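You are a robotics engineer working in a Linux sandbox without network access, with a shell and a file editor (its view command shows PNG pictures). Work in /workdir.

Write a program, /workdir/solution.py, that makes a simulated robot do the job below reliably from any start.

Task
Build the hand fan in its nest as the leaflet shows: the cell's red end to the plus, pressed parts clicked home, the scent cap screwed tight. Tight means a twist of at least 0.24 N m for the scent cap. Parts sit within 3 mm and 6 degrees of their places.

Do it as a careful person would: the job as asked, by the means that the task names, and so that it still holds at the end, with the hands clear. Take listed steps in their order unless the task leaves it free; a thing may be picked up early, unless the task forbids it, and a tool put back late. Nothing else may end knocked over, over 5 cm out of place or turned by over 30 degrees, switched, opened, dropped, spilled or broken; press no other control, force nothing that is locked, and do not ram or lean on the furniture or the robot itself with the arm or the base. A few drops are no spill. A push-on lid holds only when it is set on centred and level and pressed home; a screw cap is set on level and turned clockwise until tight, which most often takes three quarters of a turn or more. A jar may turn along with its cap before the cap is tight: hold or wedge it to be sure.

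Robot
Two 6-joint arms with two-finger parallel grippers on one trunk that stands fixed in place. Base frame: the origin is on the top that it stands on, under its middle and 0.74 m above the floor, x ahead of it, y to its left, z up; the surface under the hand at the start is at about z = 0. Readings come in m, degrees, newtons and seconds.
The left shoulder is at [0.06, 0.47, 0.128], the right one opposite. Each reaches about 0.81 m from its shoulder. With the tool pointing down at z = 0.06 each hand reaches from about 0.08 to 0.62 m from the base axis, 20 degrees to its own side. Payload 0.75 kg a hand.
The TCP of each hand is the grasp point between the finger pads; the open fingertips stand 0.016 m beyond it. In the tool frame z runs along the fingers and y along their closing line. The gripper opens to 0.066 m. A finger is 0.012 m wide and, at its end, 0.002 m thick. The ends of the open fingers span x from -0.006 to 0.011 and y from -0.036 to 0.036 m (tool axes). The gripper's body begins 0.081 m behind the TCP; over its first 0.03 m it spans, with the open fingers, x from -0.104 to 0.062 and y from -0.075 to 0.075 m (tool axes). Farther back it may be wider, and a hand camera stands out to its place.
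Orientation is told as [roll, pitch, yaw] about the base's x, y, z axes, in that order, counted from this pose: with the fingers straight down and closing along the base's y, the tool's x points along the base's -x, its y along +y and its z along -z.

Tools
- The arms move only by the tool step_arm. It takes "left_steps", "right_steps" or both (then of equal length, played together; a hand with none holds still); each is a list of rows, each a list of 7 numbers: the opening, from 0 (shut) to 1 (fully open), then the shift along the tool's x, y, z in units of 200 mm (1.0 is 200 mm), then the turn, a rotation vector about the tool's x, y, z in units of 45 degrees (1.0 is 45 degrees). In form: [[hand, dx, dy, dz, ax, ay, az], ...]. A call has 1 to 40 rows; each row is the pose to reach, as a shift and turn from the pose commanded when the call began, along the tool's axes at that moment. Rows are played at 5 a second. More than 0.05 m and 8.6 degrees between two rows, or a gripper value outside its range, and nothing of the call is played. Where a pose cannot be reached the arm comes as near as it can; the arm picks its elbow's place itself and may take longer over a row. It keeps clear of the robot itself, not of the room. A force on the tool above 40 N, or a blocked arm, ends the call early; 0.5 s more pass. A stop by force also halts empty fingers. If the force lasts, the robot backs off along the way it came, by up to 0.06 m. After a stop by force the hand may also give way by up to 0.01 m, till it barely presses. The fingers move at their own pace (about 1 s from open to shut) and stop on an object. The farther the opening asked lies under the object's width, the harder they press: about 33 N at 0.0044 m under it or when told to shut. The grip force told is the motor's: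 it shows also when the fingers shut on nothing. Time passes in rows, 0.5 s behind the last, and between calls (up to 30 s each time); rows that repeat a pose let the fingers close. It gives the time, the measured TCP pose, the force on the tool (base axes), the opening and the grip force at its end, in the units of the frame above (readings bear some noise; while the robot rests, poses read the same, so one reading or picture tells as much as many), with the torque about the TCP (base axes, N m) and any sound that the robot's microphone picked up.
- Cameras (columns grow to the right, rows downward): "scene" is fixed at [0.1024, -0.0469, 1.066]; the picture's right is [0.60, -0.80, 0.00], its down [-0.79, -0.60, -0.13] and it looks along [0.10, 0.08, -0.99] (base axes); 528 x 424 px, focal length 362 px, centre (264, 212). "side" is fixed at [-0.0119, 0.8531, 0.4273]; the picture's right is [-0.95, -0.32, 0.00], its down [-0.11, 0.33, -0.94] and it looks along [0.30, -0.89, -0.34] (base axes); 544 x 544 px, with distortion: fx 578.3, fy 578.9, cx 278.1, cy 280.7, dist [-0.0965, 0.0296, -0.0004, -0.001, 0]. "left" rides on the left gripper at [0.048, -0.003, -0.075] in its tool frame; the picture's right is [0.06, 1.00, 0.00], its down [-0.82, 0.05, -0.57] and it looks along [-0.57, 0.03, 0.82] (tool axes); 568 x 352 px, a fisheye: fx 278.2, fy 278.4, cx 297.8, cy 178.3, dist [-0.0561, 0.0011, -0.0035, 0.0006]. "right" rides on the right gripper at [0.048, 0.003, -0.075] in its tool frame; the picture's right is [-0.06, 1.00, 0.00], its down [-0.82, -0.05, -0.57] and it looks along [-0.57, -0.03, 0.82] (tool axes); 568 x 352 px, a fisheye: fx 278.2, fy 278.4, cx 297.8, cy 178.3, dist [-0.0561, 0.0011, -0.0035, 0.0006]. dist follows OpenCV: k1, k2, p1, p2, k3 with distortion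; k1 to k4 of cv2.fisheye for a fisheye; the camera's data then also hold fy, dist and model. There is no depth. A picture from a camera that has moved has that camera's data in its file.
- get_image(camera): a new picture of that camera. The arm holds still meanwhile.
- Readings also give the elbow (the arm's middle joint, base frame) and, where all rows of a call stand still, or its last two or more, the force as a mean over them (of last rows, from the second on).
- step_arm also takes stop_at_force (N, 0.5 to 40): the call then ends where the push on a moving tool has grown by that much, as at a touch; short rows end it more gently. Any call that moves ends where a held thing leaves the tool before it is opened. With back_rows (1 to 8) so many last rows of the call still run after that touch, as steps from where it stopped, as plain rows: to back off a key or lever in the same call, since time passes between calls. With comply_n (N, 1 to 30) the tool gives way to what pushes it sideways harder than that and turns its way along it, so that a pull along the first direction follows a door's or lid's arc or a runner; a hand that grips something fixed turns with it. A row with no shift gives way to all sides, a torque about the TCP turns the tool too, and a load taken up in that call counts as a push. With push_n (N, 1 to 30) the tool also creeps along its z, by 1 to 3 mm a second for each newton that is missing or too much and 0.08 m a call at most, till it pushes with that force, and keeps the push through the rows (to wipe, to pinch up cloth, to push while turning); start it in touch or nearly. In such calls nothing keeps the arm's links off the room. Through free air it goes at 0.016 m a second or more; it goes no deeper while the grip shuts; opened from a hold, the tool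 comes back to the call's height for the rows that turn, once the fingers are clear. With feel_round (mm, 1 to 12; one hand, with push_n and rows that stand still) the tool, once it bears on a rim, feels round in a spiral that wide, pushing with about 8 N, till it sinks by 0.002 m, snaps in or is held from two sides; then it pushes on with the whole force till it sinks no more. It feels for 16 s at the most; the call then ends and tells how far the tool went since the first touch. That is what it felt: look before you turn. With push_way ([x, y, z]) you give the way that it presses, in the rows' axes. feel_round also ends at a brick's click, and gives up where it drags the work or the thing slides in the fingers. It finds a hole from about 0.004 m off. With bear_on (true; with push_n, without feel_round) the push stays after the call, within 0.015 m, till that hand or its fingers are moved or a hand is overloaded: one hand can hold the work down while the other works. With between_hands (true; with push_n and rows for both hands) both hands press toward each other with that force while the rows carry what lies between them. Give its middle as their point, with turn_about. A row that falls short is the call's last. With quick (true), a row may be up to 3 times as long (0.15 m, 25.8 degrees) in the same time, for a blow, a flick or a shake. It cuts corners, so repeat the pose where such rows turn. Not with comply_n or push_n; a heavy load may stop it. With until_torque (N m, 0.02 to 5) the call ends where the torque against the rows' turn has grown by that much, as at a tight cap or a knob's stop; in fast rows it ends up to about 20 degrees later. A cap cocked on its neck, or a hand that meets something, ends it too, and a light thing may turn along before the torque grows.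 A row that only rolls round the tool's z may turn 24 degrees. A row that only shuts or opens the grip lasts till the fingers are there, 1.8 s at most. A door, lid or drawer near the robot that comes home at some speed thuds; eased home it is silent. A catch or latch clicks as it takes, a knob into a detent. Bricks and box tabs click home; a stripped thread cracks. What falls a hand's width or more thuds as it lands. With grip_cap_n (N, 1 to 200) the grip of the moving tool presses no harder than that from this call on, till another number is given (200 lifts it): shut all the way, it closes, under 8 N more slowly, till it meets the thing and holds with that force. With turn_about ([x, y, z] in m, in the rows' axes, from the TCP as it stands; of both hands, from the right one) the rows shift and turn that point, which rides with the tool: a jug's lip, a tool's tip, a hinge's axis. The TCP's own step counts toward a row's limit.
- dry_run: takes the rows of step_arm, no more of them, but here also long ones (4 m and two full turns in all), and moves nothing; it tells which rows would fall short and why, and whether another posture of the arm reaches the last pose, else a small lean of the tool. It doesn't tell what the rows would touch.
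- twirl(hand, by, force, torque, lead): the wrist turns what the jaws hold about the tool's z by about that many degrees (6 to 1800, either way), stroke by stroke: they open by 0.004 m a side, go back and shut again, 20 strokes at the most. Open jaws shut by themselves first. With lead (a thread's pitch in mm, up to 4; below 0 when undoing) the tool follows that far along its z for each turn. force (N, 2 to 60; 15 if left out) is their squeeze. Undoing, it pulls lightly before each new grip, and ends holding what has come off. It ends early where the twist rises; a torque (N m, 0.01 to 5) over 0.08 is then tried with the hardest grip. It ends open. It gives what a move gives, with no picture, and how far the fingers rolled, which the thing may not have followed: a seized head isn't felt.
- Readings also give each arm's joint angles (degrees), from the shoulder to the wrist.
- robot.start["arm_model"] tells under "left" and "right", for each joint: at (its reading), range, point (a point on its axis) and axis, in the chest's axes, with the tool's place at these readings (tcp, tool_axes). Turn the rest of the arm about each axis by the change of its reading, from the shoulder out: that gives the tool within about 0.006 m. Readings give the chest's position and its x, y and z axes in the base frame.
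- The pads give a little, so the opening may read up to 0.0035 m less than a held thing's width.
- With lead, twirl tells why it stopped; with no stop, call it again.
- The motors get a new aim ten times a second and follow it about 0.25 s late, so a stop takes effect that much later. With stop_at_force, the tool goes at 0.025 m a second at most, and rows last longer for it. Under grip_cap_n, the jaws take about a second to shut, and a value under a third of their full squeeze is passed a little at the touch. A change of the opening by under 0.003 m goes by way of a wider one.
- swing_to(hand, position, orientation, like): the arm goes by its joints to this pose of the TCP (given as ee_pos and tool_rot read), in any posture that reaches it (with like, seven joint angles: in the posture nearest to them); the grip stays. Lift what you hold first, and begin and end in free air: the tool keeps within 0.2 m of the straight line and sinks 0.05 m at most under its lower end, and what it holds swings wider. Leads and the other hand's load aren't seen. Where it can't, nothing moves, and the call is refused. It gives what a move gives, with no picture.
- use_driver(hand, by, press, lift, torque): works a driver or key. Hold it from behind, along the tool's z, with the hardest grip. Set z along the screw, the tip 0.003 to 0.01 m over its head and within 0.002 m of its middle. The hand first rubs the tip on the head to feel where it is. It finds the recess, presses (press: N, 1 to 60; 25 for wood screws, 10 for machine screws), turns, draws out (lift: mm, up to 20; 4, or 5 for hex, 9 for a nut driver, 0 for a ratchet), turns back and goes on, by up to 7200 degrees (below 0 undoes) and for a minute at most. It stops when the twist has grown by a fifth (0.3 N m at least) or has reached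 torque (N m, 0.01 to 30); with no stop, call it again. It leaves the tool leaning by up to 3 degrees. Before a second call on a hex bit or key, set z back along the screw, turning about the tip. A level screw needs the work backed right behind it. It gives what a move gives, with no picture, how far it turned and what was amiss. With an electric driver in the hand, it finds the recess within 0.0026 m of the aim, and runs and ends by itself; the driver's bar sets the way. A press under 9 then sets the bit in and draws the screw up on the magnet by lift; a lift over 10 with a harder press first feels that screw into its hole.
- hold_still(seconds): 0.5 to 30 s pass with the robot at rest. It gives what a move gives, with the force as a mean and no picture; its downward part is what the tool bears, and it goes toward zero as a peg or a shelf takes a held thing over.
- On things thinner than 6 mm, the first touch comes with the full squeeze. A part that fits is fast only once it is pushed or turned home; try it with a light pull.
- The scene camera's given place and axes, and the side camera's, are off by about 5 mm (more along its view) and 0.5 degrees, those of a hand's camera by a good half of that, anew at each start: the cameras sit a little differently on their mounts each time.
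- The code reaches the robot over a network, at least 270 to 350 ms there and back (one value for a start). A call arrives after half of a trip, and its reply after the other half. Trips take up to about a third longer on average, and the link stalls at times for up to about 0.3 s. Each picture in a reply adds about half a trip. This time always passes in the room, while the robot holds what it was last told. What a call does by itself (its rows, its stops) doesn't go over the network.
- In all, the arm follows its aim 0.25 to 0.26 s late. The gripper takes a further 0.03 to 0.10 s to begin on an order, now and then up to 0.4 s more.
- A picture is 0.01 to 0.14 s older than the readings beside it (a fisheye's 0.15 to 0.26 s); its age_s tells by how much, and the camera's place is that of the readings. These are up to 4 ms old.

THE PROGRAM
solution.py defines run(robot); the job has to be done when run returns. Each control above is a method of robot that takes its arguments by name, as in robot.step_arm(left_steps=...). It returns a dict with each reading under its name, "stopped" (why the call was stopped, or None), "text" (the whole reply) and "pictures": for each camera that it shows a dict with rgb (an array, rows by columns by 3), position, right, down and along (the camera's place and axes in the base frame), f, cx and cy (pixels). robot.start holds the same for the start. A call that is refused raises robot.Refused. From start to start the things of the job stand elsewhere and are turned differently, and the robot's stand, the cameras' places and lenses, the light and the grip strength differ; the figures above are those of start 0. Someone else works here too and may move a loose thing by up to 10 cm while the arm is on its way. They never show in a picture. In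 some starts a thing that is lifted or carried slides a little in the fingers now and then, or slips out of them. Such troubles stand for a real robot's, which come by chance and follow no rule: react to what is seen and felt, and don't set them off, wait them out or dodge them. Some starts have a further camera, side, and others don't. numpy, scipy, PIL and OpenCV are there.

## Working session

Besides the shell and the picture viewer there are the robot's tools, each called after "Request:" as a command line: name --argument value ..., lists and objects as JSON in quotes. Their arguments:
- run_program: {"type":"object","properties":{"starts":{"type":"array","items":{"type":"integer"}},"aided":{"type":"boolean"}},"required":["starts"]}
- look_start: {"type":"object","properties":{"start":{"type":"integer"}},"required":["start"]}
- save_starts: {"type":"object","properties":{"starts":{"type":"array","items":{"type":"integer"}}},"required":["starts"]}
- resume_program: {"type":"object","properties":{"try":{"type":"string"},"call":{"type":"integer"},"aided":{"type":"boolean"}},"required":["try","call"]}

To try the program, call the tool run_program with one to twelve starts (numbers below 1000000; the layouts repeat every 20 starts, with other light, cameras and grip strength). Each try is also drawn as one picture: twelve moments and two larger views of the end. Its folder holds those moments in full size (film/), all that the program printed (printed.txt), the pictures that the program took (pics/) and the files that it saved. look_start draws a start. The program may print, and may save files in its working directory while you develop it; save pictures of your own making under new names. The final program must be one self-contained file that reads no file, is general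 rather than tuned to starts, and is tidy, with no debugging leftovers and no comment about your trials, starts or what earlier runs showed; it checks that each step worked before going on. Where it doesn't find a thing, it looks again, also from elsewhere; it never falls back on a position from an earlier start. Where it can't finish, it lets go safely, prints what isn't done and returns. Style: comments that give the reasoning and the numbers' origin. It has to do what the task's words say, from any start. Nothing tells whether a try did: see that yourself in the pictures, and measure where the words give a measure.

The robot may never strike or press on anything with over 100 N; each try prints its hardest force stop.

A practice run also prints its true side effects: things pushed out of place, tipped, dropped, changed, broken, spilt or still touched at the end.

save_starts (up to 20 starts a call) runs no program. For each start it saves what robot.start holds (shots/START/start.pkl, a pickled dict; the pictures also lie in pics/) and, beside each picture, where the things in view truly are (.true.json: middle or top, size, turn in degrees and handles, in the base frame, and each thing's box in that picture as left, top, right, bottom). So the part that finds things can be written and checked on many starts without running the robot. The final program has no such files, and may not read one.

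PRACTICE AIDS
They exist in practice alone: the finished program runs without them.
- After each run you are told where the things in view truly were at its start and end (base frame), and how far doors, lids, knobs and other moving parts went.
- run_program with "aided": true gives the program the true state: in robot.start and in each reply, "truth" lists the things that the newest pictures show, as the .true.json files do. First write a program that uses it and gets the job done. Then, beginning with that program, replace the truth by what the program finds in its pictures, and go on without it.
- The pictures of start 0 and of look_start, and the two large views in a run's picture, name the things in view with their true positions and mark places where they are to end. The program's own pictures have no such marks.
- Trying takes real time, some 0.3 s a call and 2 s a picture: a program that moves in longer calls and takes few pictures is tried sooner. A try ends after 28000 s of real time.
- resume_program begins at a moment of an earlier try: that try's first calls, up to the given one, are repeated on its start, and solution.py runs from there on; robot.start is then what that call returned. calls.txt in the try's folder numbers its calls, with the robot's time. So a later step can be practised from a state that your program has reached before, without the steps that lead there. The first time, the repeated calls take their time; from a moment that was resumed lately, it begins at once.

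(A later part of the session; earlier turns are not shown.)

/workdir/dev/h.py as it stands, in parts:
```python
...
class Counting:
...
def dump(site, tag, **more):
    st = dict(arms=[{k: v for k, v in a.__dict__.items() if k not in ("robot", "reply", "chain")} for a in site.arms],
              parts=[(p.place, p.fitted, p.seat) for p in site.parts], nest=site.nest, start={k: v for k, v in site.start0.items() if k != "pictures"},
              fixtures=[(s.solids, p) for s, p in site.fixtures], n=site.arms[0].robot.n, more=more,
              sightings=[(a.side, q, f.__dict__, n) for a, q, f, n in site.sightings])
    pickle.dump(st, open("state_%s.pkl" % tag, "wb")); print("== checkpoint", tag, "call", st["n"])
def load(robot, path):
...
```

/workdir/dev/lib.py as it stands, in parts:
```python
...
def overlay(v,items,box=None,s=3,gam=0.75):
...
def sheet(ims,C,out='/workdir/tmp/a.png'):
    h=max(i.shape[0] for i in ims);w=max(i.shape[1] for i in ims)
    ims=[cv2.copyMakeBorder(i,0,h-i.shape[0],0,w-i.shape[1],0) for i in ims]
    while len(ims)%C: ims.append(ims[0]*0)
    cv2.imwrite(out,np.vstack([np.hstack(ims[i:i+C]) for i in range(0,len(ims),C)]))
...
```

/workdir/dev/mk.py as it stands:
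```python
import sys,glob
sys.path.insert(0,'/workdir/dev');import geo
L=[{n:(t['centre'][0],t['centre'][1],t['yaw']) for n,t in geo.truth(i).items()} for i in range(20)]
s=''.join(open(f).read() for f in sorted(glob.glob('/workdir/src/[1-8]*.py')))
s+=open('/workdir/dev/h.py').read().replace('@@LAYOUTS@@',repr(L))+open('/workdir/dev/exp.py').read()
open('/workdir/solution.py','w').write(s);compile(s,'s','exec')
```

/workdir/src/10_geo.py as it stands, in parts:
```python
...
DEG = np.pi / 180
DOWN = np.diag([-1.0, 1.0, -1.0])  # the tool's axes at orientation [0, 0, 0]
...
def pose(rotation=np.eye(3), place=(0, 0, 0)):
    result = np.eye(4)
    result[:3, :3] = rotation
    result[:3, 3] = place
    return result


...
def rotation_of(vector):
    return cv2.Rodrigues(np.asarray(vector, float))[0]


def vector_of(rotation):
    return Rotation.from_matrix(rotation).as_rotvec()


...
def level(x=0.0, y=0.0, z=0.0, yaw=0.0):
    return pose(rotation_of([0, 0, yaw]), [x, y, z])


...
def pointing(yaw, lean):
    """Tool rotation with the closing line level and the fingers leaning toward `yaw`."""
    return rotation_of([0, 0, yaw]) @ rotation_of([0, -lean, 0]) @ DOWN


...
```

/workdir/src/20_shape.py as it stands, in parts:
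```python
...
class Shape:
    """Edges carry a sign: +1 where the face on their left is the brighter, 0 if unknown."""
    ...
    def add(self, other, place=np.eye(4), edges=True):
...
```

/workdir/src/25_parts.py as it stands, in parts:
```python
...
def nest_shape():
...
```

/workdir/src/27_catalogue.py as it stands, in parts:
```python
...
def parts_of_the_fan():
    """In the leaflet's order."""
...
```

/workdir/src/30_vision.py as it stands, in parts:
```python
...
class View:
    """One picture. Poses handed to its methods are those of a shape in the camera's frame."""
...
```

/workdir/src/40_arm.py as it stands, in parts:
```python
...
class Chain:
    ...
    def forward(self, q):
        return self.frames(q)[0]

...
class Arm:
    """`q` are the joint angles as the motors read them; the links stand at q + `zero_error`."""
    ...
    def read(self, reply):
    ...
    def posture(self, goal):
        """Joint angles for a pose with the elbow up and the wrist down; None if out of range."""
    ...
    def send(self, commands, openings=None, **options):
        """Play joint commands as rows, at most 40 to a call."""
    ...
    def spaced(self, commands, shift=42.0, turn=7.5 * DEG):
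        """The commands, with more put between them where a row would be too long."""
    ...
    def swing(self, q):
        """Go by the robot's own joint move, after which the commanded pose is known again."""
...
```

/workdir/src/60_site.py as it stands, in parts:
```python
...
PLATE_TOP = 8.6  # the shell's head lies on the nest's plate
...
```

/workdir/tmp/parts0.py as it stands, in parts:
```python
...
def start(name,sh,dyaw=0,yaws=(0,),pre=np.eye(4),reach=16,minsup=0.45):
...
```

View /workdir/runs/011_start9/film.png

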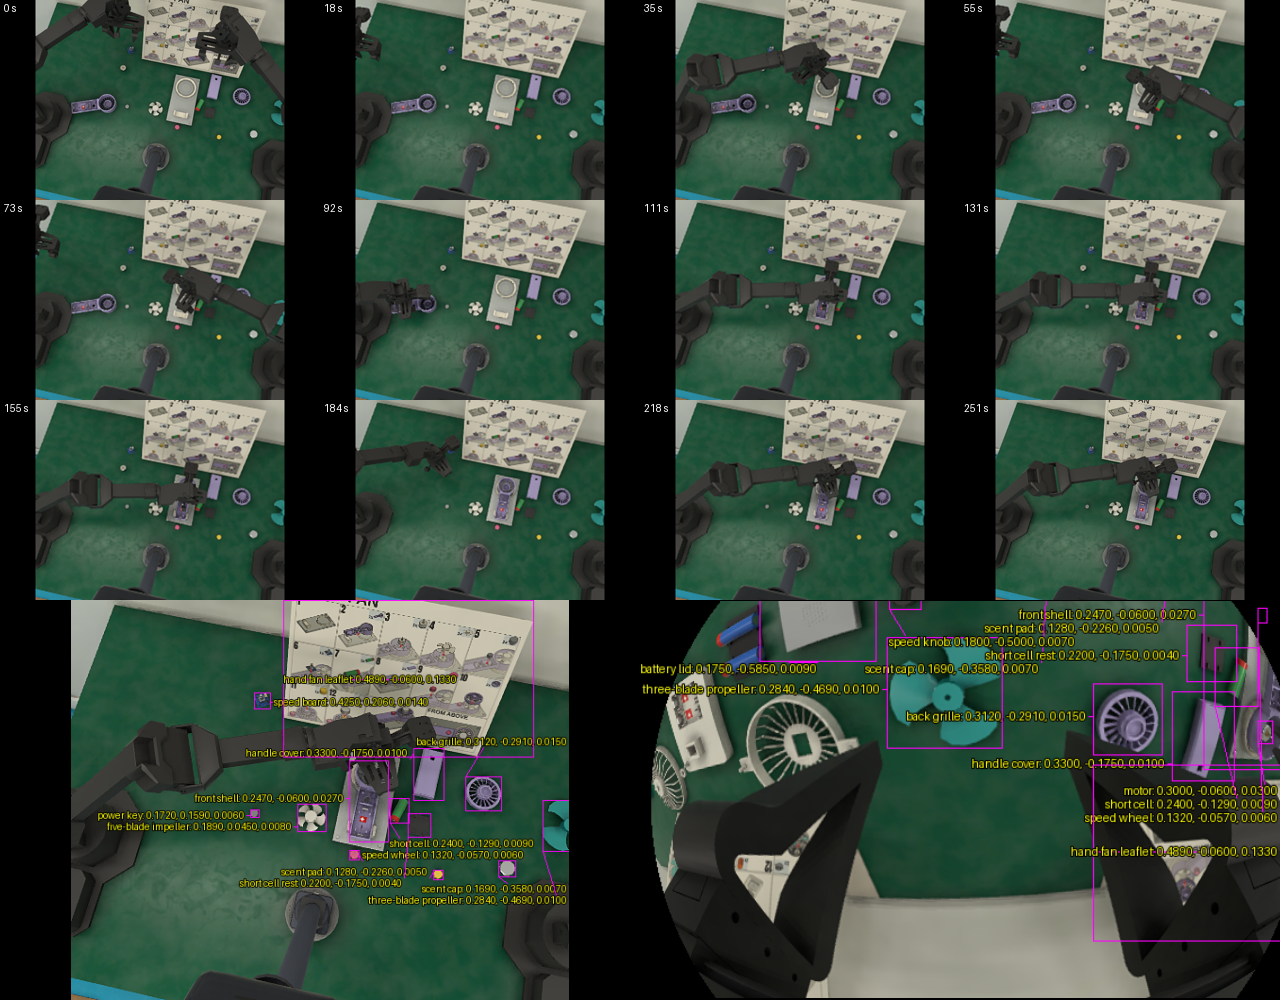

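```bash
cd /workdir; cat > tmp/j.py <<'E'
exec(open('dev/lib.py').read())
for f in ('40_arm','50_hand'): exec(open(f'src/{f}.py').read())
class R: start=pickle.load(open('shots/4/start.pkl','rb'))
a=Arm(R,'right')
q0,log=pickle.load(open('runs/010_start4/log.pkl','rb'))
T0=a.chain.forward(q0);Rz=rotation_of([0,0,-q0[0]])
def d(A,B): return np.r_[Rz@(A[:3,3]-B[:3,3]),np.degrees(Rz@vector_of(A[:3,:3]@B[:3,:3].T))]
for k in ('same','creep','one0','one1','one2','one4'):
    print(k)
    for c,q in log[k]:
        C,Q=a.chain.forward(c),a.chain.forward(q)
        print('  ',d(C,T0),d(Q,C))
E
python3 tmp/j.py
```

```text
same
   [0. 0. 0. 0. 0. 0.] [-0.52 -0.89 -4.4  -0.4   0.67  0.35]
   [0. 0. 0. 0. 0. 0.] [-0.19 -1.05 -4.6  -0.24  0.82  0.36]
   [0. 0. 0. 0. 0. 0.] [ 0.41 -0.69 -4.6  -0.09  0.66  0.18]
   [0. 0. 0. 0. 0. 0.] [-0.28 -0.51 -3.7  -0.24  0.82  0.26]
   [0. 0. 0. 0. 0. 0.] [-0.98 -1.28 -4.3  -0.28  0.73  0.16]
   [0. 0. 0. 0. 0. 0.] [-0.09 -1.22 -5.2  -0.18  0.7   0.47]
   [0. 0. 0. 0. 0. 0.] [-0.65 -0.27 -4.5  -0.22  0.6   0.47]
   [0. 0. 0. 0. 0. 0.] [-1.2  -0.72 -4.2  -0.37  0.44  0.46]
creep
   [-0.24 -6.24  7.18 -0.55 -0.48 -0.01] [ 0.02 -0.41 -8.48 -0.24  0.96  0.32]
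   [-0.21 -5.62  6.46 -0.49 -0.43 -0.  ] [ 0.13 -0.49 -8.26 -0.2   0.88  0.33]
   [-0.18 -4.99  5.74 -0.44 -0.39 -0.  ] [ 0.08 -0.89 -7.74 -0.25  0.84  0.23]
   [-0.15 -4.37  5.02 -0.38 -0.34 -0.  ] [ 0.5  -0.31 -7.22 -0.06  0.6   0.26]
   [-0.12 -3.74  4.31 -0.33 -0.29 -0.  ] [ 0.35 -1.13 -7.71 -0.08  0.64  0.26]
   [-0.1  -3.12  3.59 -0.27 -0.24 -0.  ] [ 0.19 -1.72 -8.39 -0.14  0.59  0.26]
   [-0.07 -2.5   2.87 -0.22 -0.19 -0.  ] [-0.03 -1.41 -9.17 -0.16  0.64  0.26]
   [-0.05 -1.87  2.15 -0.16 -0.15 -0.  ] [ 0.12 -1.94 -8.75 -0.24  0.5   0.26]
   [-0.03 -1.25  1.43 -0.11 -0.1  -0.  ] [ -2.53  -1.68 -10.53  -0.04   1.52   0.25]
   [-0.02 -0.62  0.72 -0.05 -0.05  0.  ] [ -2.75  -1.96 -10.92  -0.02   1.66   0.25]
   [0. 0. 0. 0. 0. 0.] [ -2.1   -1.95 -10.2   -0.14   1.42   0.25]
   [ 0.01  0.62 -0.72  0.05  0.05 -0.  ] [-1.27 -2.42 -9.58 -0.17  1.15  0.26]
   [ 0.03  1.25 -1.43  0.11  0.1  -0.  ] [-1.43 -2.21 -8.97 -0.22  1.1   0.36]
   [ 0.04  1.87 -2.15  0.16  0.15 -0.  ] [-0.65 -2.01 -8.25 -0.25  0.83  0.27]
   [ 0.05  2.5  -2.87  0.22  0.2  -0.  ] [-0.13 -1.38 -7.83 -0.11  0.72  0.29]
   [ 0.05  3.12 -3.58  0.27  0.24 -0.  ] [ 0.31 -1.97 -7.42 -0.1   0.54  0.3 ]
   [ 0.06  3.74 -4.3   0.32  0.29 -0.  ] [ 0.08 -2.03 -7.8  -0.22  0.62  0.39]
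   [ 0.06  4.37 -5.02  0.38  0.34 -0.  ] [-0.45 -2.16 -8.28 -0.24  0.67  0.39]
   [ 0.06  4.99 -5.73  0.43  0.39 -0.01] [-0.57 -2.38 -8.07 -0.29  0.62  0.39]
   [ 0.06  5.62 -6.45  0.48  0.44 -0.01] [-0.86 -2.13 -8.75 -0.31  0.66  0.4 ]
   [ 0.06  6.24 -7.16  0.54  0.49 -0.01] [-0.55 -0.94 -8.74 -0.4   0.52  0.4 ]
   [ 0.06  6.86 -7.88  0.59  0.54 -0.01] [ -3.31  -0.65 -10.62  -0.19   1.54   0.4 ]
   [ 0.05  7.49 -8.59  0.64  0.59 -0.01] [ -2.77  -1.19 -10.11  -0.18   1.36   0.41]
   [ 0.04  8.11 -9.31  0.7   0.64 -0.01] [-2.37 -1.69 -9.69 -0.27  1.22  0.41]
   [  0.03   8.73 -10.02   0.75   0.69  -0.01] [-1.57 -2.08 -8.88 -0.26  1.04  0.42]
   [  0.02   9.36 -10.74   0.8    0.74  -0.02] [-1.47 -0.9  -8.06 -0.12  0.93  0.13]
   [  0.01   9.98 -11.45   0.85   0.79  -0.02] [-1.47 -1.3  -7.55 -0.14  0.97  0.03]
   [ -0.01  10.6  -12.17   0.91   0.84  -0.02] [-0.91 -1.48 -7.83 -0.13  0.8   0.04]
   [ -0.02  11.23 -12.88   0.96   0.89  -0.02] [-0.62 -1.59 -7.52 -0.21  0.65  0.05]
   [ -0.04  11.85 -13.59   1.01   0.94  -0.03] [-0.51 -2.16 -6.91 -0.27  0.6   0.05]
   [ -0.06  12.47 -14.31   1.06   0.99  -0.03] [-0.97 -1.21 -8.29 -0.29  0.64  0.05]
   [ -0.08  13.1  -15.02   1.12   1.04  -0.03] [-1.12 -1.35 -7.88 -0.34  0.59  0.06]
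   [ -0.1   13.72 -15.73   1.17   1.09  -0.04] [-0.77 -1.54 -7.77 -0.42  0.45  0.06]
   [ -0.13  14.34 -16.45   1.22   1.14  -0.04] [ -2.89  -1.12 -10.35  -0.21   1.47  -0.04]
   [ -0.16  14.97 -17.16   1.27   1.19  -0.04] [-2.83 -1.6  -9.64 -0.26  1.42  0.07]
   [ -0.19  15.59 -17.87   1.32   1.24  -0.05] [-2.57 -1.04 -9.03 -0.25  1.24  0.08]
   [ -0.22  16.21 -18.58   1.38   1.29  -0.05] [-1.72 -1.29 -8.21 -0.37  1.    0.08]
   [ -0.25  16.83 -19.3    1.43   1.34  -0.05] [-1.58 -0.92 -7.9  -0.1   0.95  0.1 ]
   [ -0.28  17.46 -20.01   1.48   1.4   -0.06] [-1.16 -1.42 -8.09 -0.19  0.8   0.1 ]
   [ -0.32  18.08 -20.72   1.53   1.45  -0.06] [-1.19 -1.15 -7.78 -0.14  0.72  0.11]
one0
   [0. 0. 0. 0. 0. 0.] [-0.86 -0.51 -5.   -0.25  0.19  0.47]
   [ 0.01  0.9   0.    0.   -0.    0.1 ] [-0.94 -1.11 -6.8  -0.09  0.35  0.28]
   [ 0.02  1.8   0.    0.   -0.    0.2 ] [-0.93 -2.23 -7.3  -0.15  0.48 -0.03]
   [ 0.02  2.7   0.   -0.   -0.    0.3 ] [-1.36 -1.64 -8.3  -0.09  0.66  0.08]
   [ 0.03  3.6   0.   -0.    0.    0.4 ] [-1.38 -1.15 -8.7  -0.09  0.66 -0.02]
   [0.03 4.5  0.   0.   0.   0.5 ] [-1.6  -1.48 -9.4  -0.12  0.89 -0.13]
   [0.03 5.41 0.   0.   0.   0.6 ] [-1.6  -1.22 -9.2  -0.12  0.89 -0.23]
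   [0.03 6.31 0.   0.   0.   0.7 ] [-1.1  -1.59 -9.4  -0.06  0.76 -0.32]
   [ 0.03  7.21  0.   -0.    0.    0.8 ] [-1.01 -1.27 -9.5  -0.09  0.66 -0.22]
   [ 0.02  8.11  0.   -0.   -0.    0.9 ] [-0.96 -1.09 -9.6  -0.1   0.66 -0.22]
   [ 0.02  9.01  0.    0.   -0.    1.  ] [-0.63 -1.56 -9.7  -0.1   0.66 -0.22]
   [ 0.01  9.91  0.    0.   -0.    1.1 ] [ -2.78  -1.19 -10.9   -0.07   1.39  -0.24]
   [ 0.   10.81  0.    0.    0.    1.2 ] [ -2.61  -1.19 -11.2   -0.17   1.42  -0.25]
one1
   [0. 0. 0. 0. 0. 0.] [ 0.21 -0.34 -4.8  -0.31  0.32  0.27]
   [ 0.04  0.   -0.9  -0.    0.1  -0.  ] [ 0.19  0.02 -5.7  -0.31  0.22  0.27]
   [ 0.07  0.   -1.8  -0.    0.2   0.  ] [ 0.03 -0.17 -6.3  -0.28  0.21  0.27]
   [ 0.11  0.   -2.7  -0.    0.3  -0.  ] [-1.79  0.86 -9.6  -0.08  1.    0.26]
   [ 0.14  0.   -3.6  -0.    0.4   0.  ] [-1.74  0.91 -8.8  -0.08  0.9   0.26]
   [ 0.17  0.   -4.5  -0.    0.5  -0.  ] [-0.96  0.93 -8.19 -0.05  0.58  0.27]
   [ 0.2   0.   -5.41 -0.    0.6   0.  ] [-1.49  0.98 -8.99 -0.02  0.89  0.26]
   [ 0.23  0.   -6.31 -0.    0.7  -0.  ] [-1.6   0.93 -8.39 -0.01  0.79  0.26]
   [ 0.26  0.   -7.21 -0.    0.8  -0.  ] [-1.41  0.94 -7.59 -0.01  0.69  0.26]
   [ 0.28  0.   -8.11 -0.    0.9  -0.  ] [-0.68  1.05 -7.39 -0.05  0.49  0.26]
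   [ 0.31  0.   -9.01 -0.    1.   -0.  ] [-1.71  0.79 -8.39 -0.01  0.8   0.26]
   [ 0.33  0.   -9.91 -0.    1.1  -0.  ] [-1.65  0.84 -7.69 -0.01  0.7   0.26]
   [  0.35   0.   -10.81  -0.     1.2   -0.  ] [-1.53  0.81 -7.09 -0.01  0.6   0.26]
one2
   [0. 0. 0. 0. 0. 0.] [-1.17 -0.58 -5.1  -0.12  0.25  0.18]
   [-0.37 -0.   -0.55 -0.    0.1  -0.  ] [-0.82 -0.36 -6.35 -0.09  0.25  0.18]
   [-0.73 -0.   -1.1  -0.    0.2  -0.  ] [-0.81 -0.34 -7.1   0.01  0.43  0.18]
   [-1.1  -0.   -1.65 -0.    0.3  -0.  ] [-0.58 -0.31 -7.15 -0.05  0.46  0.18]
   [-1.47 -0.   -2.2  -0.    0.4   0.  ] [-0.54 -0.15 -7.7   0.01  0.55  0.18]
   [-1.84 -0.   -2.75 -0.    0.5  -0.  ] [-0.3  -0.12 -7.35 -0.08  0.48  0.17]
   [-2.21 -0.   -3.3  -0.    0.6  -0.  ] [ 0.43 -0.13 -6.9  -0.02  0.25  0.18]
   [-2.58 -0.   -3.85 -0.    0.7   0.  ] [ 0.8  -0.13 -7.05  0.01  0.25  0.18]
   [-2.95 -0.   -4.39 -0.    0.8  -0.  ] [ 0.42 -0.24 -7.81 -0.02  0.37  0.17]
   [-3.33 -0.   -4.94 -0.    0.9  -0.  ] [ 0.43 -0.22 -7.56  0.02  0.36  0.17]
   [-3.7  -0.   -5.49 -0.    1.   -0.  ] [-0.02 -0.01 -7.91 -0.05  0.39  0.16]
   [-4.08 -0.   -6.03 -0.    1.1  -0.  ] [-0.28  0.08 -7.57 -0.08  0.51  0.16]
   [-4.46 -0.   -6.58 -0.    1.2  -0.  ] [ 0.1   0.08 -7.22 -0.07  0.41  0.16]
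one4
   [0. 0. 0. 0. 0. 0.] [ 0.65  0.27 -5.7  -0.34  0.22  0.37]
   [ 0.35  0.    0.03  0.   -0.1   0.  ] [ 0.25  0.36 -6.83 -0.31  0.42  0.36]
   [ 0.69  0.    0.06  0.   -0.2   0.01] [-0.81  0.39 -9.06 -0.31  0.83  0.35]
   [ 1.04  0.    0.09  0.   -0.3   0.01] [-1.25  0.34 -9.19 -0.28  1.03  0.35]
   [ 1.39  0.01  0.12  0.   -0.4   0.01] [-1.51  0.39 -9.32 -0.28  1.13  0.35]
   [ 1.74  0.01  0.15  0.   -0.5   0.01] [-1.41  0.42 -9.35 -0.31  1.13  0.14]
   [ 2.08  0.01  0.18  0.   -0.6   0.02] [-1.76  0.42 -9.48 -0.31  1.23  0.14]
   [ 2.43  0.01  0.21  0.   -0.7   0.02] [-2.1   0.42 -9.61 -0.31  1.33  0.14]
   [ 2.78  0.01  0.25  0.   -0.8   0.02] [-2.06  0.54 -9.65 -0.25  1.31  0.14]
   [ 3.12  0.01  0.28  0.   -0.9   0.03] [-0.33  1.54 -9.78 -0.    0.9   0.17]
   [ 3.47  0.01  0.31  0.   -1.    0.03] [-0.67  1.54 -9.91  0.09  0.97  0.18]
   [ 3.82  0.01  0.35  0.   -1.1   0.03] [ -1.11   1.49 -10.15  -0.     1.1    0.17]
   [ 4.17  0.02  0.38  0.   -1.2   0.03] [ -0.94   1.21 -10.68  -0.04   1.1    0.17]
```

```bash
cd /workdir; cp dev/exp.py dev/exp_steps.py; cat > dev/exp.py <<'E'
def main(robot):
    robot=Counting(robot)
    L,R=Arm(robot,'left'),Arm(robot,'right');log={}
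    L.swing(L.posture(pose(pointing(0,0),[260,420,220])))
    a=R;q0=a.posture(pose(pointing(40*DEG,5*DEG),[330,-30,150]));a.swing(q0)
    s=np.array([1,1,1,1,-1,1])*DEG;roll=np.array([0,0,0,0,0,1])*DEG
    def rec(k): log.setdefault(k,[]).append((a.command.copy(),a.q.copy()))
    def sw(c):
        goal=a.chain.forward(c);ang=Rotation.from_matrix(goal[:3,:3]@DOWN).as_euler("xyz",degrees=True)
        a.read(robot.swing_to(hand=a.side,position=(goal[:3,3]/1000).tolist(),orientation=ang.tolist(),like=np.degrees(np.insert(c,2,0)).tolist()));a.command=c
    a.send(a.spaced([q0-2*s]*3+[q0]))
    for i in range(26): a.send([q0]);rec('still')
    for i in range(10): a.send([q0]*5);rec('still5')
    for i in range(8): a.read(robot.hold_still(seconds=2));rec('hold')
    for i in range(14): a.send([q0+3*roll,q0]);rec('wiggle')
    a.send(a.spaced([q0-2*s]*3))
    for d in np.arange(-.5,1.0,0.05): a.send([q0+d*s+3*roll,q0+d*s]);rec('creepw')
    a.send(a.spaced([q0-2*s]*3))
    for d in np.arange(-.5,1.0,0.05): sw(q0+d*s);rec('creeps')
    pickle.dump((q0,log),open('log.pkl','wb'))
E
python3 dev/mk.py
```

```text
(no output)
```

Request:
run_program --starts '[4]' --aided true

```text
start 4: the program ran to its end; ended at 163 s after 123 calls; force stops 0; side effects: none; picture: runs/012_start4/film.png
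truly, at the start (base frame, m): front shell middle [0.395, 0.095, 0.017], turned -75.0 degrees; power key middle [0.26, 0.136, 0.006], turned 166.0 degrees; speed board middle [0.587, 0.236, 0.014], turned 156.0 degrees; scent pad middle [0.292, -0.167, 0.005], turned 30.0 degrees; motor middle [0.479, -0.137, 0.014], turned -86.0 degrees; five-blade impeller middle [0.468, 0.277, 0.008], turned -43.0 degrees; short cell middle [0.242, -0.105, 0.009], turned 11.0 degrees; handle cover middle [0.485, -0.23, 0.01], turned 30.0 degrees; speed wheel middle [0.238, -0.347, 0.006], turned -103.0 degrees; back grille middle [0.371, -0.313, 0.015], turned -129.0 degrees; scent cap middle [0.558, -0.374, 0.007], turned 52.0 degrees; short cell rest middle [0.37, -0.175, 0.004], turned 0.0 degrees; hand fan leaflet middle [0.639, -0.06, 0.133], turned -90.0 degrees; speed knob middle [0.33, -0.5, 0.007], turned -90.0 degrees; three-blade propeller middle [0.434, -0.469, 0.01], turned -70.0 degrees
truly, at the end (base frame, m): front shell middle [0.395, 0.095, 0.017], turned -75.0 degrees; power key middle [0.26, 0.136, 0.006], turned 166.0 degrees; speed board middle [0.587, 0.236, 0.014], turned 156.0 degrees; scent pad middle [0.292, -0.167, 0.005], turned 30.0 degrees; motor middle [0.479, -0.137, 0.014], turned -86.0 degrees; five-blade impeller middle [0.468, 0.277, 0.008], turned -43.0 degrees; short cell middle [0.242, -0.105, 0.009], turned 11.0 degrees; handle cover middle [0.485, -0.23, 0.01], turned 30.0 degrees; speed wheel middle [0.238, -0.347, 0.006], turned -103.0 degrees; back grille middle [0.371, -0.313, 0.015], turned -129.0 degrees; scent cap middle [0.558, -0.374, 0.007], turned 52.0 degrees; short cell rest middle [0.37, -0.175, 0.004], turned 0.0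 degrees; hand fan leaflet middle [0.639, -0.06, 0.133], turned -90.0 degrees
```

```bash
cd /workdir; sed -i "s/010_start4/012_start4/; s/for k in ('same.*/for k in log:/; s/print('  ',d(C,T0),d(Q,C))/print('  ',d(Q,C),np.degrees(q-c))/" tmp/j.py; python3 tmp/j.py; tail -5 runs/012_start4/printed.txt; tail -3 runs/012_start4/calls.txt
```

```text
still
   [-0.89 -1.23 -4.9  -0.18  0.7   0.37] [-0.08  0.4   0.23 -0.15  0.05 -0.44]
   [-1.03 -1.2  -5.2  -0.18  0.7   0.37] [-0.08  0.37  0.34 -0.15 -0.03 -0.44]
   [-1.25 -1.22 -5.4  -0.18  0.7   0.37] [-0.08  0.32  0.46 -0.15 -0.1  -0.44]
   [-1.39 -1.18 -5.6  -0.15  0.79  0.37] [-0.09  0.37  0.42 -0.12 -0.01 -0.45]
   [-1.48 -1.23 -5.9  -0.15  0.79  0.27] [-0.09  0.36  0.5  -0.12 -0.07 -0.35]
   [-1.48 -1.23 -6.2  -0.15  0.79  0.27] [-0.09  0.36  0.55 -0.12 -0.13 -0.35]
   [-1.56 -1.28 -6.5  -0.12  0.89  0.27] [-0.11  0.42  0.5  -0.09 -0.04 -0.37]
   [-1.56 -1.28 -6.7  -0.12  0.89  0.27] [-0.11  0.42  0.53 -0.09 -0.08 -0.37]
   [-1.67 -1.11 -6.9  -0.12  0.89  0.27] [-0.09  0.4   0.61 -0.09 -0.13 -0.35]
   [-1.75 -1.16 -7.1  -0.08  0.98  0.27] [-0.11  0.46  0.54 -0.06 -0.03 -0.37]
   [-1.8  -1.08 -7.3  -0.08  0.98  0.27] [-0.1   0.45  0.59 -0.06 -0.08 -0.36]
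   [-1.8  -1.08 -7.4  -0.18  1.01  0.26] [-0.06  0.48  0.57 -0.16 -0.04 -0.31]
   [-1.75 -1.16 -7.5  -0.18  1.01  0.26] [-0.07  0.49  0.56 -0.16 -0.05 -0.32]
   [-1.75 -1.16 -7.6  -0.18  1.01  0.26] [-0.07  0.49  0.58 -0.16 -0.07 -0.32]
   [-1.67 -1.11 -7.7  -0.18  1.01  0.26] [-0.06  0.52  0.56 -0.16 -0.08 -0.32]
   [-1.72 -1.03 -7.8  -0.15  1.11  0.26] [-0.07  0.58  0.47 -0.12  0.05 -0.32]
   [-1.72 -1.03 -7.9  -0.15  1.11  0.26] [-0.07  0.58  0.48 -0.12  0.03 -0.32]
   [-1.72 -1.03 -8.   -0.15  1.11  0.26] [-0.07  0.59  0.5  -0.12  0.01 -0.32]
   [-1.58 -1.06 -8.2  -0.15  1.11  0.26] [-0.07  0.62  0.48 -0.12 -0.   -0.33]
   [-1.58 -1.06 -8.3  -0.15  1.11  0.26] [-0.07  0.62  0.5  -0.12 -0.02 -0.33]
   [-1.58 -1.06 -8.4  -0.15  1.11  0.26] [-0.07  0.62  0.51 -0.12 -0.04 -0.33]
   [-1.58 -1.06 -8.5  -0.15  1.11  0.26] [-0.07  0.63  0.53 -0.12 -0.06 -0.33]
   [-1.58 -1.06 -8.6  -0.15  1.11  0.26] [-0.07  0.63  0.55 -0.12 -0.07 -0.32]
   [-1.58 -1.06 -8.6  -0.11  1.2   0.26] [-0.08  0.7   0.41 -0.09  0.08 -0.34]
   [-1.55 -0.92 -8.7  -0.11  1.2   0.26] [-0.07  0.71  0.41 -0.09  0.06 -0.33]
   [-1.68 -0.89 -8.9  -0.11  1.2   0.26] [-0.06  0.68  0.5  -0.09  0.01 -0.32]
still5
   [-1.68 -0.89 -9.   -0.11  1.2   0.26] [-0.06  0.69  0.52 -0.09 -0.01 -0.32]
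   [-1.68 -0.89 -9.2  -0.11  1.2   0.26] [-0.06  0.69  0.55 -0.09 -0.05 -0.32]
   [-1.68 -0.89 -9.3  -0.11  1.2   0.26] [-0.06  0.69  0.57 -0.09 -0.07 -0.32]
   [-1.68 -0.89 -9.4  -0.11  1.2   0.26] [-0.06  0.69  0.59 -0.09 -0.09 -0.32]
   [-1.72 -1.03 -9.6  -0.11  1.2   0.26] [-0.08  0.69  0.63 -0.09 -0.13 -0.33]
   [-1.77 -0.94 -9.7  -0.08  1.3   0.26] [-0.08  0.75  0.54 -0.06 -0.   -0.34]
   [-1.77 -0.94 -9.8  -0.08  1.3   0.16] [-0.08  0.76  0.55 -0.06 -0.02 -0.24]
   [-1.77 -0.94 -9.9  -0.08  1.3   0.16] [-0.08  0.76  0.57 -0.06 -0.03 -0.24]
   [ -1.77  -0.94 -10.    -0.08   1.3    0.16] [-0.08  0.76  0.58 -0.06 -0.05 -0.24]
   [ -1.77  -0.94 -10.1   -0.08   1.3    0.16] [-0.08  0.76  0.6  -0.06 -0.07 -0.24]
hold
   [-1.54 -0.92 -9.9  -0.08  1.3   0.16] [-0.08  0.81  0.48 -0.06  0.   -0.24]
   [ -1.54  -0.92 -10.    -0.08   1.3    0.16] [-0.08  0.81  0.49 -0.06 -0.02 -0.24]
   [ -1.55  -0.92 -10.1   -0.05   1.39   0.16] [-0.09  0.89  0.37 -0.03  0.12 -0.26]
   [ -1.6   -0.84 -10.2   -0.05   1.39   0.16] [-0.08  0.88  0.41 -0.03  0.09 -0.25]
   [ -1.6   -0.84 -10.3   -0.05   1.39   0.16] [-0.08  0.88  0.43 -0.03  0.07 -0.24]
   [ -1.6   -0.84 -10.4   -0.05   1.39   0.16] [-0.08  0.88  0.45 -0.03  0.05 -0.24]
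   [ -1.61  -0.62 -10.7   -0.05   1.39   0.16] [-0.06  0.88  0.5  -0.03 -0.   -0.22]
   [ -1.61  -0.62 -10.8   -0.05   1.39   0.16] [-0.06  0.89  0.52 -0.03 -0.02 -0.22]
wiggle
   [ -1.94  -0.46 -10.8   -0.01   1.49  -0.34] [-0.04  0.9   0.49 -0.03  0.1   0.3 ]
   [ -1.17  -0.58 -10.8    0.02   1.26  -0.63] [-0.06  0.91  0.49 -0.02 -0.11  0.58]
   [ -1.22  -0.5  -10.9    0.02   1.26  -0.43] [-0.05  0.89  0.54 -0.01 -0.15  0.38]
   [ -1.37  -0.24 -10.9    0.05   1.36  -0.43] [-0.04  0.93  0.46  0.03 -0.02  0.39]
   [ -1.56  -0.12 -11.     0.05   1.36  -0.43] [-0.02  0.89  0.55  0.03 -0.07  0.41]
   [ -2.2   -0.03 -11.     0.12   1.55  -0.43] [-0.04  0.89  0.54  0.09  0.13  0.38]
   [ -1.17  -0.58 -10.8    0.02   1.26  -0.63] [-0.06  0.91  0.49 -0.02 -0.11  0.58]
   [ -1.05  -0.39 -10.9    0.11   1.23  -0.32] [-0.08  0.9   0.52  0.1  -0.18  0.24]
   [ -2.21  -0.39 -11.     0.03   1.58  -0.54] [-0.04  0.92  0.5  -0.01  0.18  0.49]
   [ -1.24  -0.86 -10.9   -0.07   1.3   -0.54] [-0.05  0.92  0.49 -0.11 -0.1   0.49]
   [ -0.72  -0.55 -11.2   -0.01   1.17  -0.23] [-0.05  0.93  0.53 -0.03 -0.28  0.19]
   [ -3.17  -0.73 -11.7   -0.13   1.74  -0.55] [-0.02  0.83  0.77 -0.16  0.16  0.54]
   [ -1.92  -0.1  -11.5   -0.01   1.49  -0.44] [ 0.    0.91  0.6  -0.04 -0.02  0.44]
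   [ -2.92  -0.58 -11.7    0.06   1.67  -0.44] [-0.08  0.84  0.76  0.03  0.09  0.36]
creepw
   [-0.95  0.05 -4.98  0.02  0.77 -0.45] [ 0.02  0.46  0.15 -0.03  0.18  0.46]
   [-0.76 -0.56 -5.46  0.05  0.69 -0.44] [-0.07  0.44  0.27  0.02 -0.    0.37]
   [-1.03 -0.97 -5.64  0.03  0.74 -0.54] [-0.11  0.42  0.33 -0.01 -0.    0.44]
   [-1.13 -1.29 -6.42  0.05  0.88 -0.64] [-0.14  0.53  0.3  -0.    0.07  0.5 ]
   [-1.29 -1.3  -7.1   0.15  0.99 -0.43] [-0.19  0.58  0.33  0.12  0.08  0.23]
   [-2.41 -2.23 -8.99  0.04  1.38 -0.55] [-0.25  0.67  0.53  0.01  0.19  0.29]
   [-0.62 -2.58 -8.37  0.04  0.89 -0.43] [-0.3   0.68  0.41  0.02 -0.2   0.14]
   [-1.7  -1.62 -8.55  0.08  1.13 -0.43] [-0.21  0.62  0.54  0.06 -0.03  0.23]
   [-1.65 -1.97 -8.03  0.12  1.05 -0.32] [-0.26  0.56  0.55  0.12 -0.06  0.06]
   [-2.12 -2.63 -8.82  0.04  1.22 -0.63] [-0.3   0.61  0.6   0.02  0.01  0.33]
   [-1.08 -2.86 -7.9  -0.11  0.89 -0.73] [-0.26  0.58  0.5  -0.15 -0.18  0.48]
   [-1.99 -1.8  -8.58  0.06  1.18 -0.62] [-0.21  0.61  0.56  0.03  0.02  0.41]
   [-2.19 -2.31 -8.37  0.04  1.23 -0.82] [-0.26  0.61  0.52  0.    0.11  0.56]
   [-1.43 -1.89 -7.75 -0.08  0.99 -0.42] [-0.17  0.58  0.47 -0.1  -0.05  0.26]
   [-0.97 -2.12 -8.23 -0.1   1.04 -0.62] [-0.19  0.74  0.29 -0.13  0.02  0.44]
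   [-0.87 -2.33 -7.72 -0.09  0.86 -0.41] [-0.22  0.61  0.42 -0.11 -0.16  0.2 ]
   [-1.56 -2.2  -7.7   0.04  1.06 -0.3 ] [-0.26  0.61  0.41  0.05  0.05  0.04]
   [-2.3  -2.56 -8.18  0.06  1.2  -0.7 ] [-0.3   0.56  0.57  0.04  0.08  0.4 ]
   [-1.09 -2.11 -8.47 -0.13  0.78 -0.7 ] [-0.17  0.51  0.73 -0.16 -0.45  0.55]
   [-2.89 -2.06 -8.35  0.02  1.29 -0.7 ] [-0.23  0.51  0.69 -0.    0.1   0.47]
   [-1.55 -2.   -7.94 -0.17  0.87 -0.59] [-0.15  0.47  0.69 -0.19 -0.29  0.47]
   [-1.76 -2.06 -7.02  0.03  0.94 -0.68] [-0.23  0.46  0.52  0.01 -0.04  0.45]
   [-1.28 -1.35 -7.61  0.04  0.76 -0.77] [-0.15  0.45  0.67  0.01 -0.35  0.62]
   [-1.92 -1.66 -8.79 -0.1   1.06 -0.58] [-0.14  0.56  0.69 -0.12 -0.19  0.45]
   [-1.46 -1.67 -8.38 -0.09  0.88 -0.47] [-0.14  0.52  0.69 -0.11 -0.32  0.34]
   [-1.37 -1.66 -7.86 -0.05  0.8  -0.46] [-0.16  0.47  0.69 -0.06 -0.35  0.31]
   [-1.53 -1.8  -8.05 -0.17  0.88 -0.57] [-0.13  0.5   0.66 -0.18 -0.28  0.46]
   [-2.08 -1.48 -8.23 -0.02  1.08 -0.76] [-0.14  0.54  0.62 -0.04 -0.08  0.62]
   [-1.92 -1.55 -7.62 -0.11  0.94 -0.75] [-0.12  0.45  0.66 -0.13 -0.17  0.65]
   [-1.73 -0.91 -7.41 -0.07  0.85 -0.74] [-0.06  0.43  0.66 -0.09 -0.23  0.69]
creeps
   [-0.46 -1.75 -4.28 -0.02  0.68  0.35] [-0.2   0.47 -0.01  0.02  0.19 -0.56]
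   [-0.49 -2.37 -5.16 -0.08  0.63  0.25] [-0.25  0.44  0.23 -0.04 -0.05 -0.5 ]
   [-0.5  -2.64 -5.14 -0.1   0.68  0.15] [-0.27  0.48  0.15 -0.07  0.03 -0.42]
   [-0.51 -2.9  -5.72 -0.15  0.63  0.15] [-0.28  0.44  0.33 -0.12 -0.16 -0.42]
   [-0.18 -2.96 -5.41 -0.24  0.49  0.15] [-0.25  0.4   0.34 -0.21 -0.28 -0.38]
   [-1.8  -2.09 -7.29 -0.1   1.    0.15] [-0.2   0.46  0.57 -0.08 -0.04 -0.35]
   [-2.37 -2.58 -7.57 -0.06  1.24  0.15] [-0.28  0.53  0.5  -0.03  0.19 -0.43]
   [-2.08 -3.13 -6.95 -0.11  1.19  0.15] [-0.32  0.55  0.35 -0.08  0.27 -0.48]
   [-1.09 -2.33 -6.33 -0.17  0.83  0.16] [-0.2   0.48  0.37 -0.14 -0.03 -0.36]
   [-1.16 -2.87 -5.92 -0.19  0.87  0.16] [-0.26  0.5   0.25 -0.16  0.1  -0.41]
   [-1.05 -2.73 -6.   -0.24  0.82  0.16] [-0.22  0.49  0.29 -0.22  0.03 -0.37]
   [-0.98 -3.3  -5.48 -0.3   0.78  0.16] [-0.26  0.46  0.24 -0.27  0.06 -0.42]
   [-1.01 -3.12 -7.07 -0.35  0.73  0.16] [-0.22  0.44  0.59 -0.33 -0.31 -0.36]
   [-1.12 -3.57 -6.55 -0.37  0.77  0.16] [-0.26  0.44  0.48 -0.34 -0.16 -0.41]
   [-1.81 -1.1  -7.13  0.18  0.94  0.2 ] [-0.2   0.43  0.61  0.21 -0.1  -0.41]
   [-2.21 -1.85 -7.42  0.03  1.24  0.19] [-0.23  0.58  0.39  0.06  0.26 -0.43]
   [-1.68 -2.39 -6.8   0.01  0.97  0.2 ] [-0.28  0.48  0.46  0.04  0.02 -0.48]
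   [-1.07 -2.29 -6.68 -0.08  0.82  0.2 ] [-0.24  0.51  0.39 -0.05 -0.09 -0.43]
   [-0.95 -2.14 -6.27 -0.13  0.77  0.2 ] [-0.2   0.49  0.34 -0.1  -0.07 -0.39]
   [-1.   -2.1  -5.85 -0.19  0.72  0.2 ] [-0.17  0.43  0.36 -0.16 -0.08 -0.37]
   [-0.67 -1.71 -5.54 -0.27  0.58  0.2 ] [-0.09  0.39  0.38 -0.25 -0.19 -0.28]
   [-2.11 -1.68 -7.42 -0.13  1.1   0.01] [-0.14  0.51  0.52 -0.11  0.07 -0.15]
   [-2.2  -2.13 -6.91 -0.05  1.11 -0.08] [-0.22  0.49  0.45 -0.03  0.17 -0.14]
   [-1.97 -2.74 -7.19 -0.17  1.19 -0.19] [-0.24  0.62  0.29 -0.15  0.28 -0.05]
   [-2.02 -3.28 -6.68 -0.22  1.14 -0.18] [-0.28  0.56  0.29 -0.2   0.29 -0.09]
   [-0.84 -2.74 -5.86 -0.28  0.77 -0.18] [-0.2   0.53  0.21 -0.27  0.04 -0.01]
   [-0.45 -3.02 -5.55 -0.23  0.69 -0.17] [-0.25  0.55  0.12 -0.22  0.03 -0.07]
   [-1.08 -2.17 -6.33 -0.38  0.67 -0.17] [-0.09  0.4   0.51 -0.38 -0.23  0.11]
   [-1.1  -2.34 -5.92 -0.4   0.72 -0.17] [-0.11  0.43  0.39 -0.4  -0.09  0.09]
   [-2.37 -1.99 -7.71 -0.26  1.23 -0.16] [-0.12  0.59  0.44 -0.24  0.21  0.05]
121 160.4 s swing_to
122 161.4 s swing_to
123 162.4 s swing_to
```

```bash
cd /workdir; cat >> dev/lib.py <<'E'
for f in sorted(glob.glob('/workdir/src/[4-8]*.py')): exec(compile(open(f).read(),f,'exec'))
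def views(run):
    out=[]
    for d in pickle.load(open(glob.glob(f'/workdir/runs/{run}*/views.pkl')[0],'rb')):
        v=View(dict(rgb=d['rgb'],f=1,cx=0,cy=0),d['camera']);v.lens.__dict__.update(d['lens'])
        v.usable=np.unpackbits(d['usable'])[:v.usable.size].reshape(v.usable.shape)
        for k in d:
            if k not in('rgb','lens','usable'): setattr(v,k,d[k])
        out.append(v)
    return out
PARTS={p.name:p for p in parts_of_the_fan()}
def label(im,t): cv2.putText(im,t,(3,14),0,.5,(0,255,255),1);return im
E
cat > tmp/v1.py <<'E'
exec(open('dev/lib.py').read())
V=views('011');P=list(PARTS.values())
nest=Shape().add(nest_shape(),level(z=-PLATE_TOP));work=Shape().add(nest).add(P[0].shape)
full=((284,176),284)
ims=[overlay(V[3],[(nest,V[3].place)],full,640)[120:520],
 overlay(V[13],[(P[0].shape,V[13].place),(nest,V[14].place,[(P[0].shape,V[13].place)])],full,640)[120:520],
 overlay(V[18],[(P[0].shape,V[18].place),(nest,V[17].place,[(P[0].shape,V[18].place)])],full,640)[120:520],
 overlay(V[24],[(P[1].shape,V[24].place),(work,V[25].place,[(P[1].shape,V[24].place)])],full,640)[120:520]]
sheet(ims,2)
E
python3 tmp/v1.py
```

```text
(no output)
```

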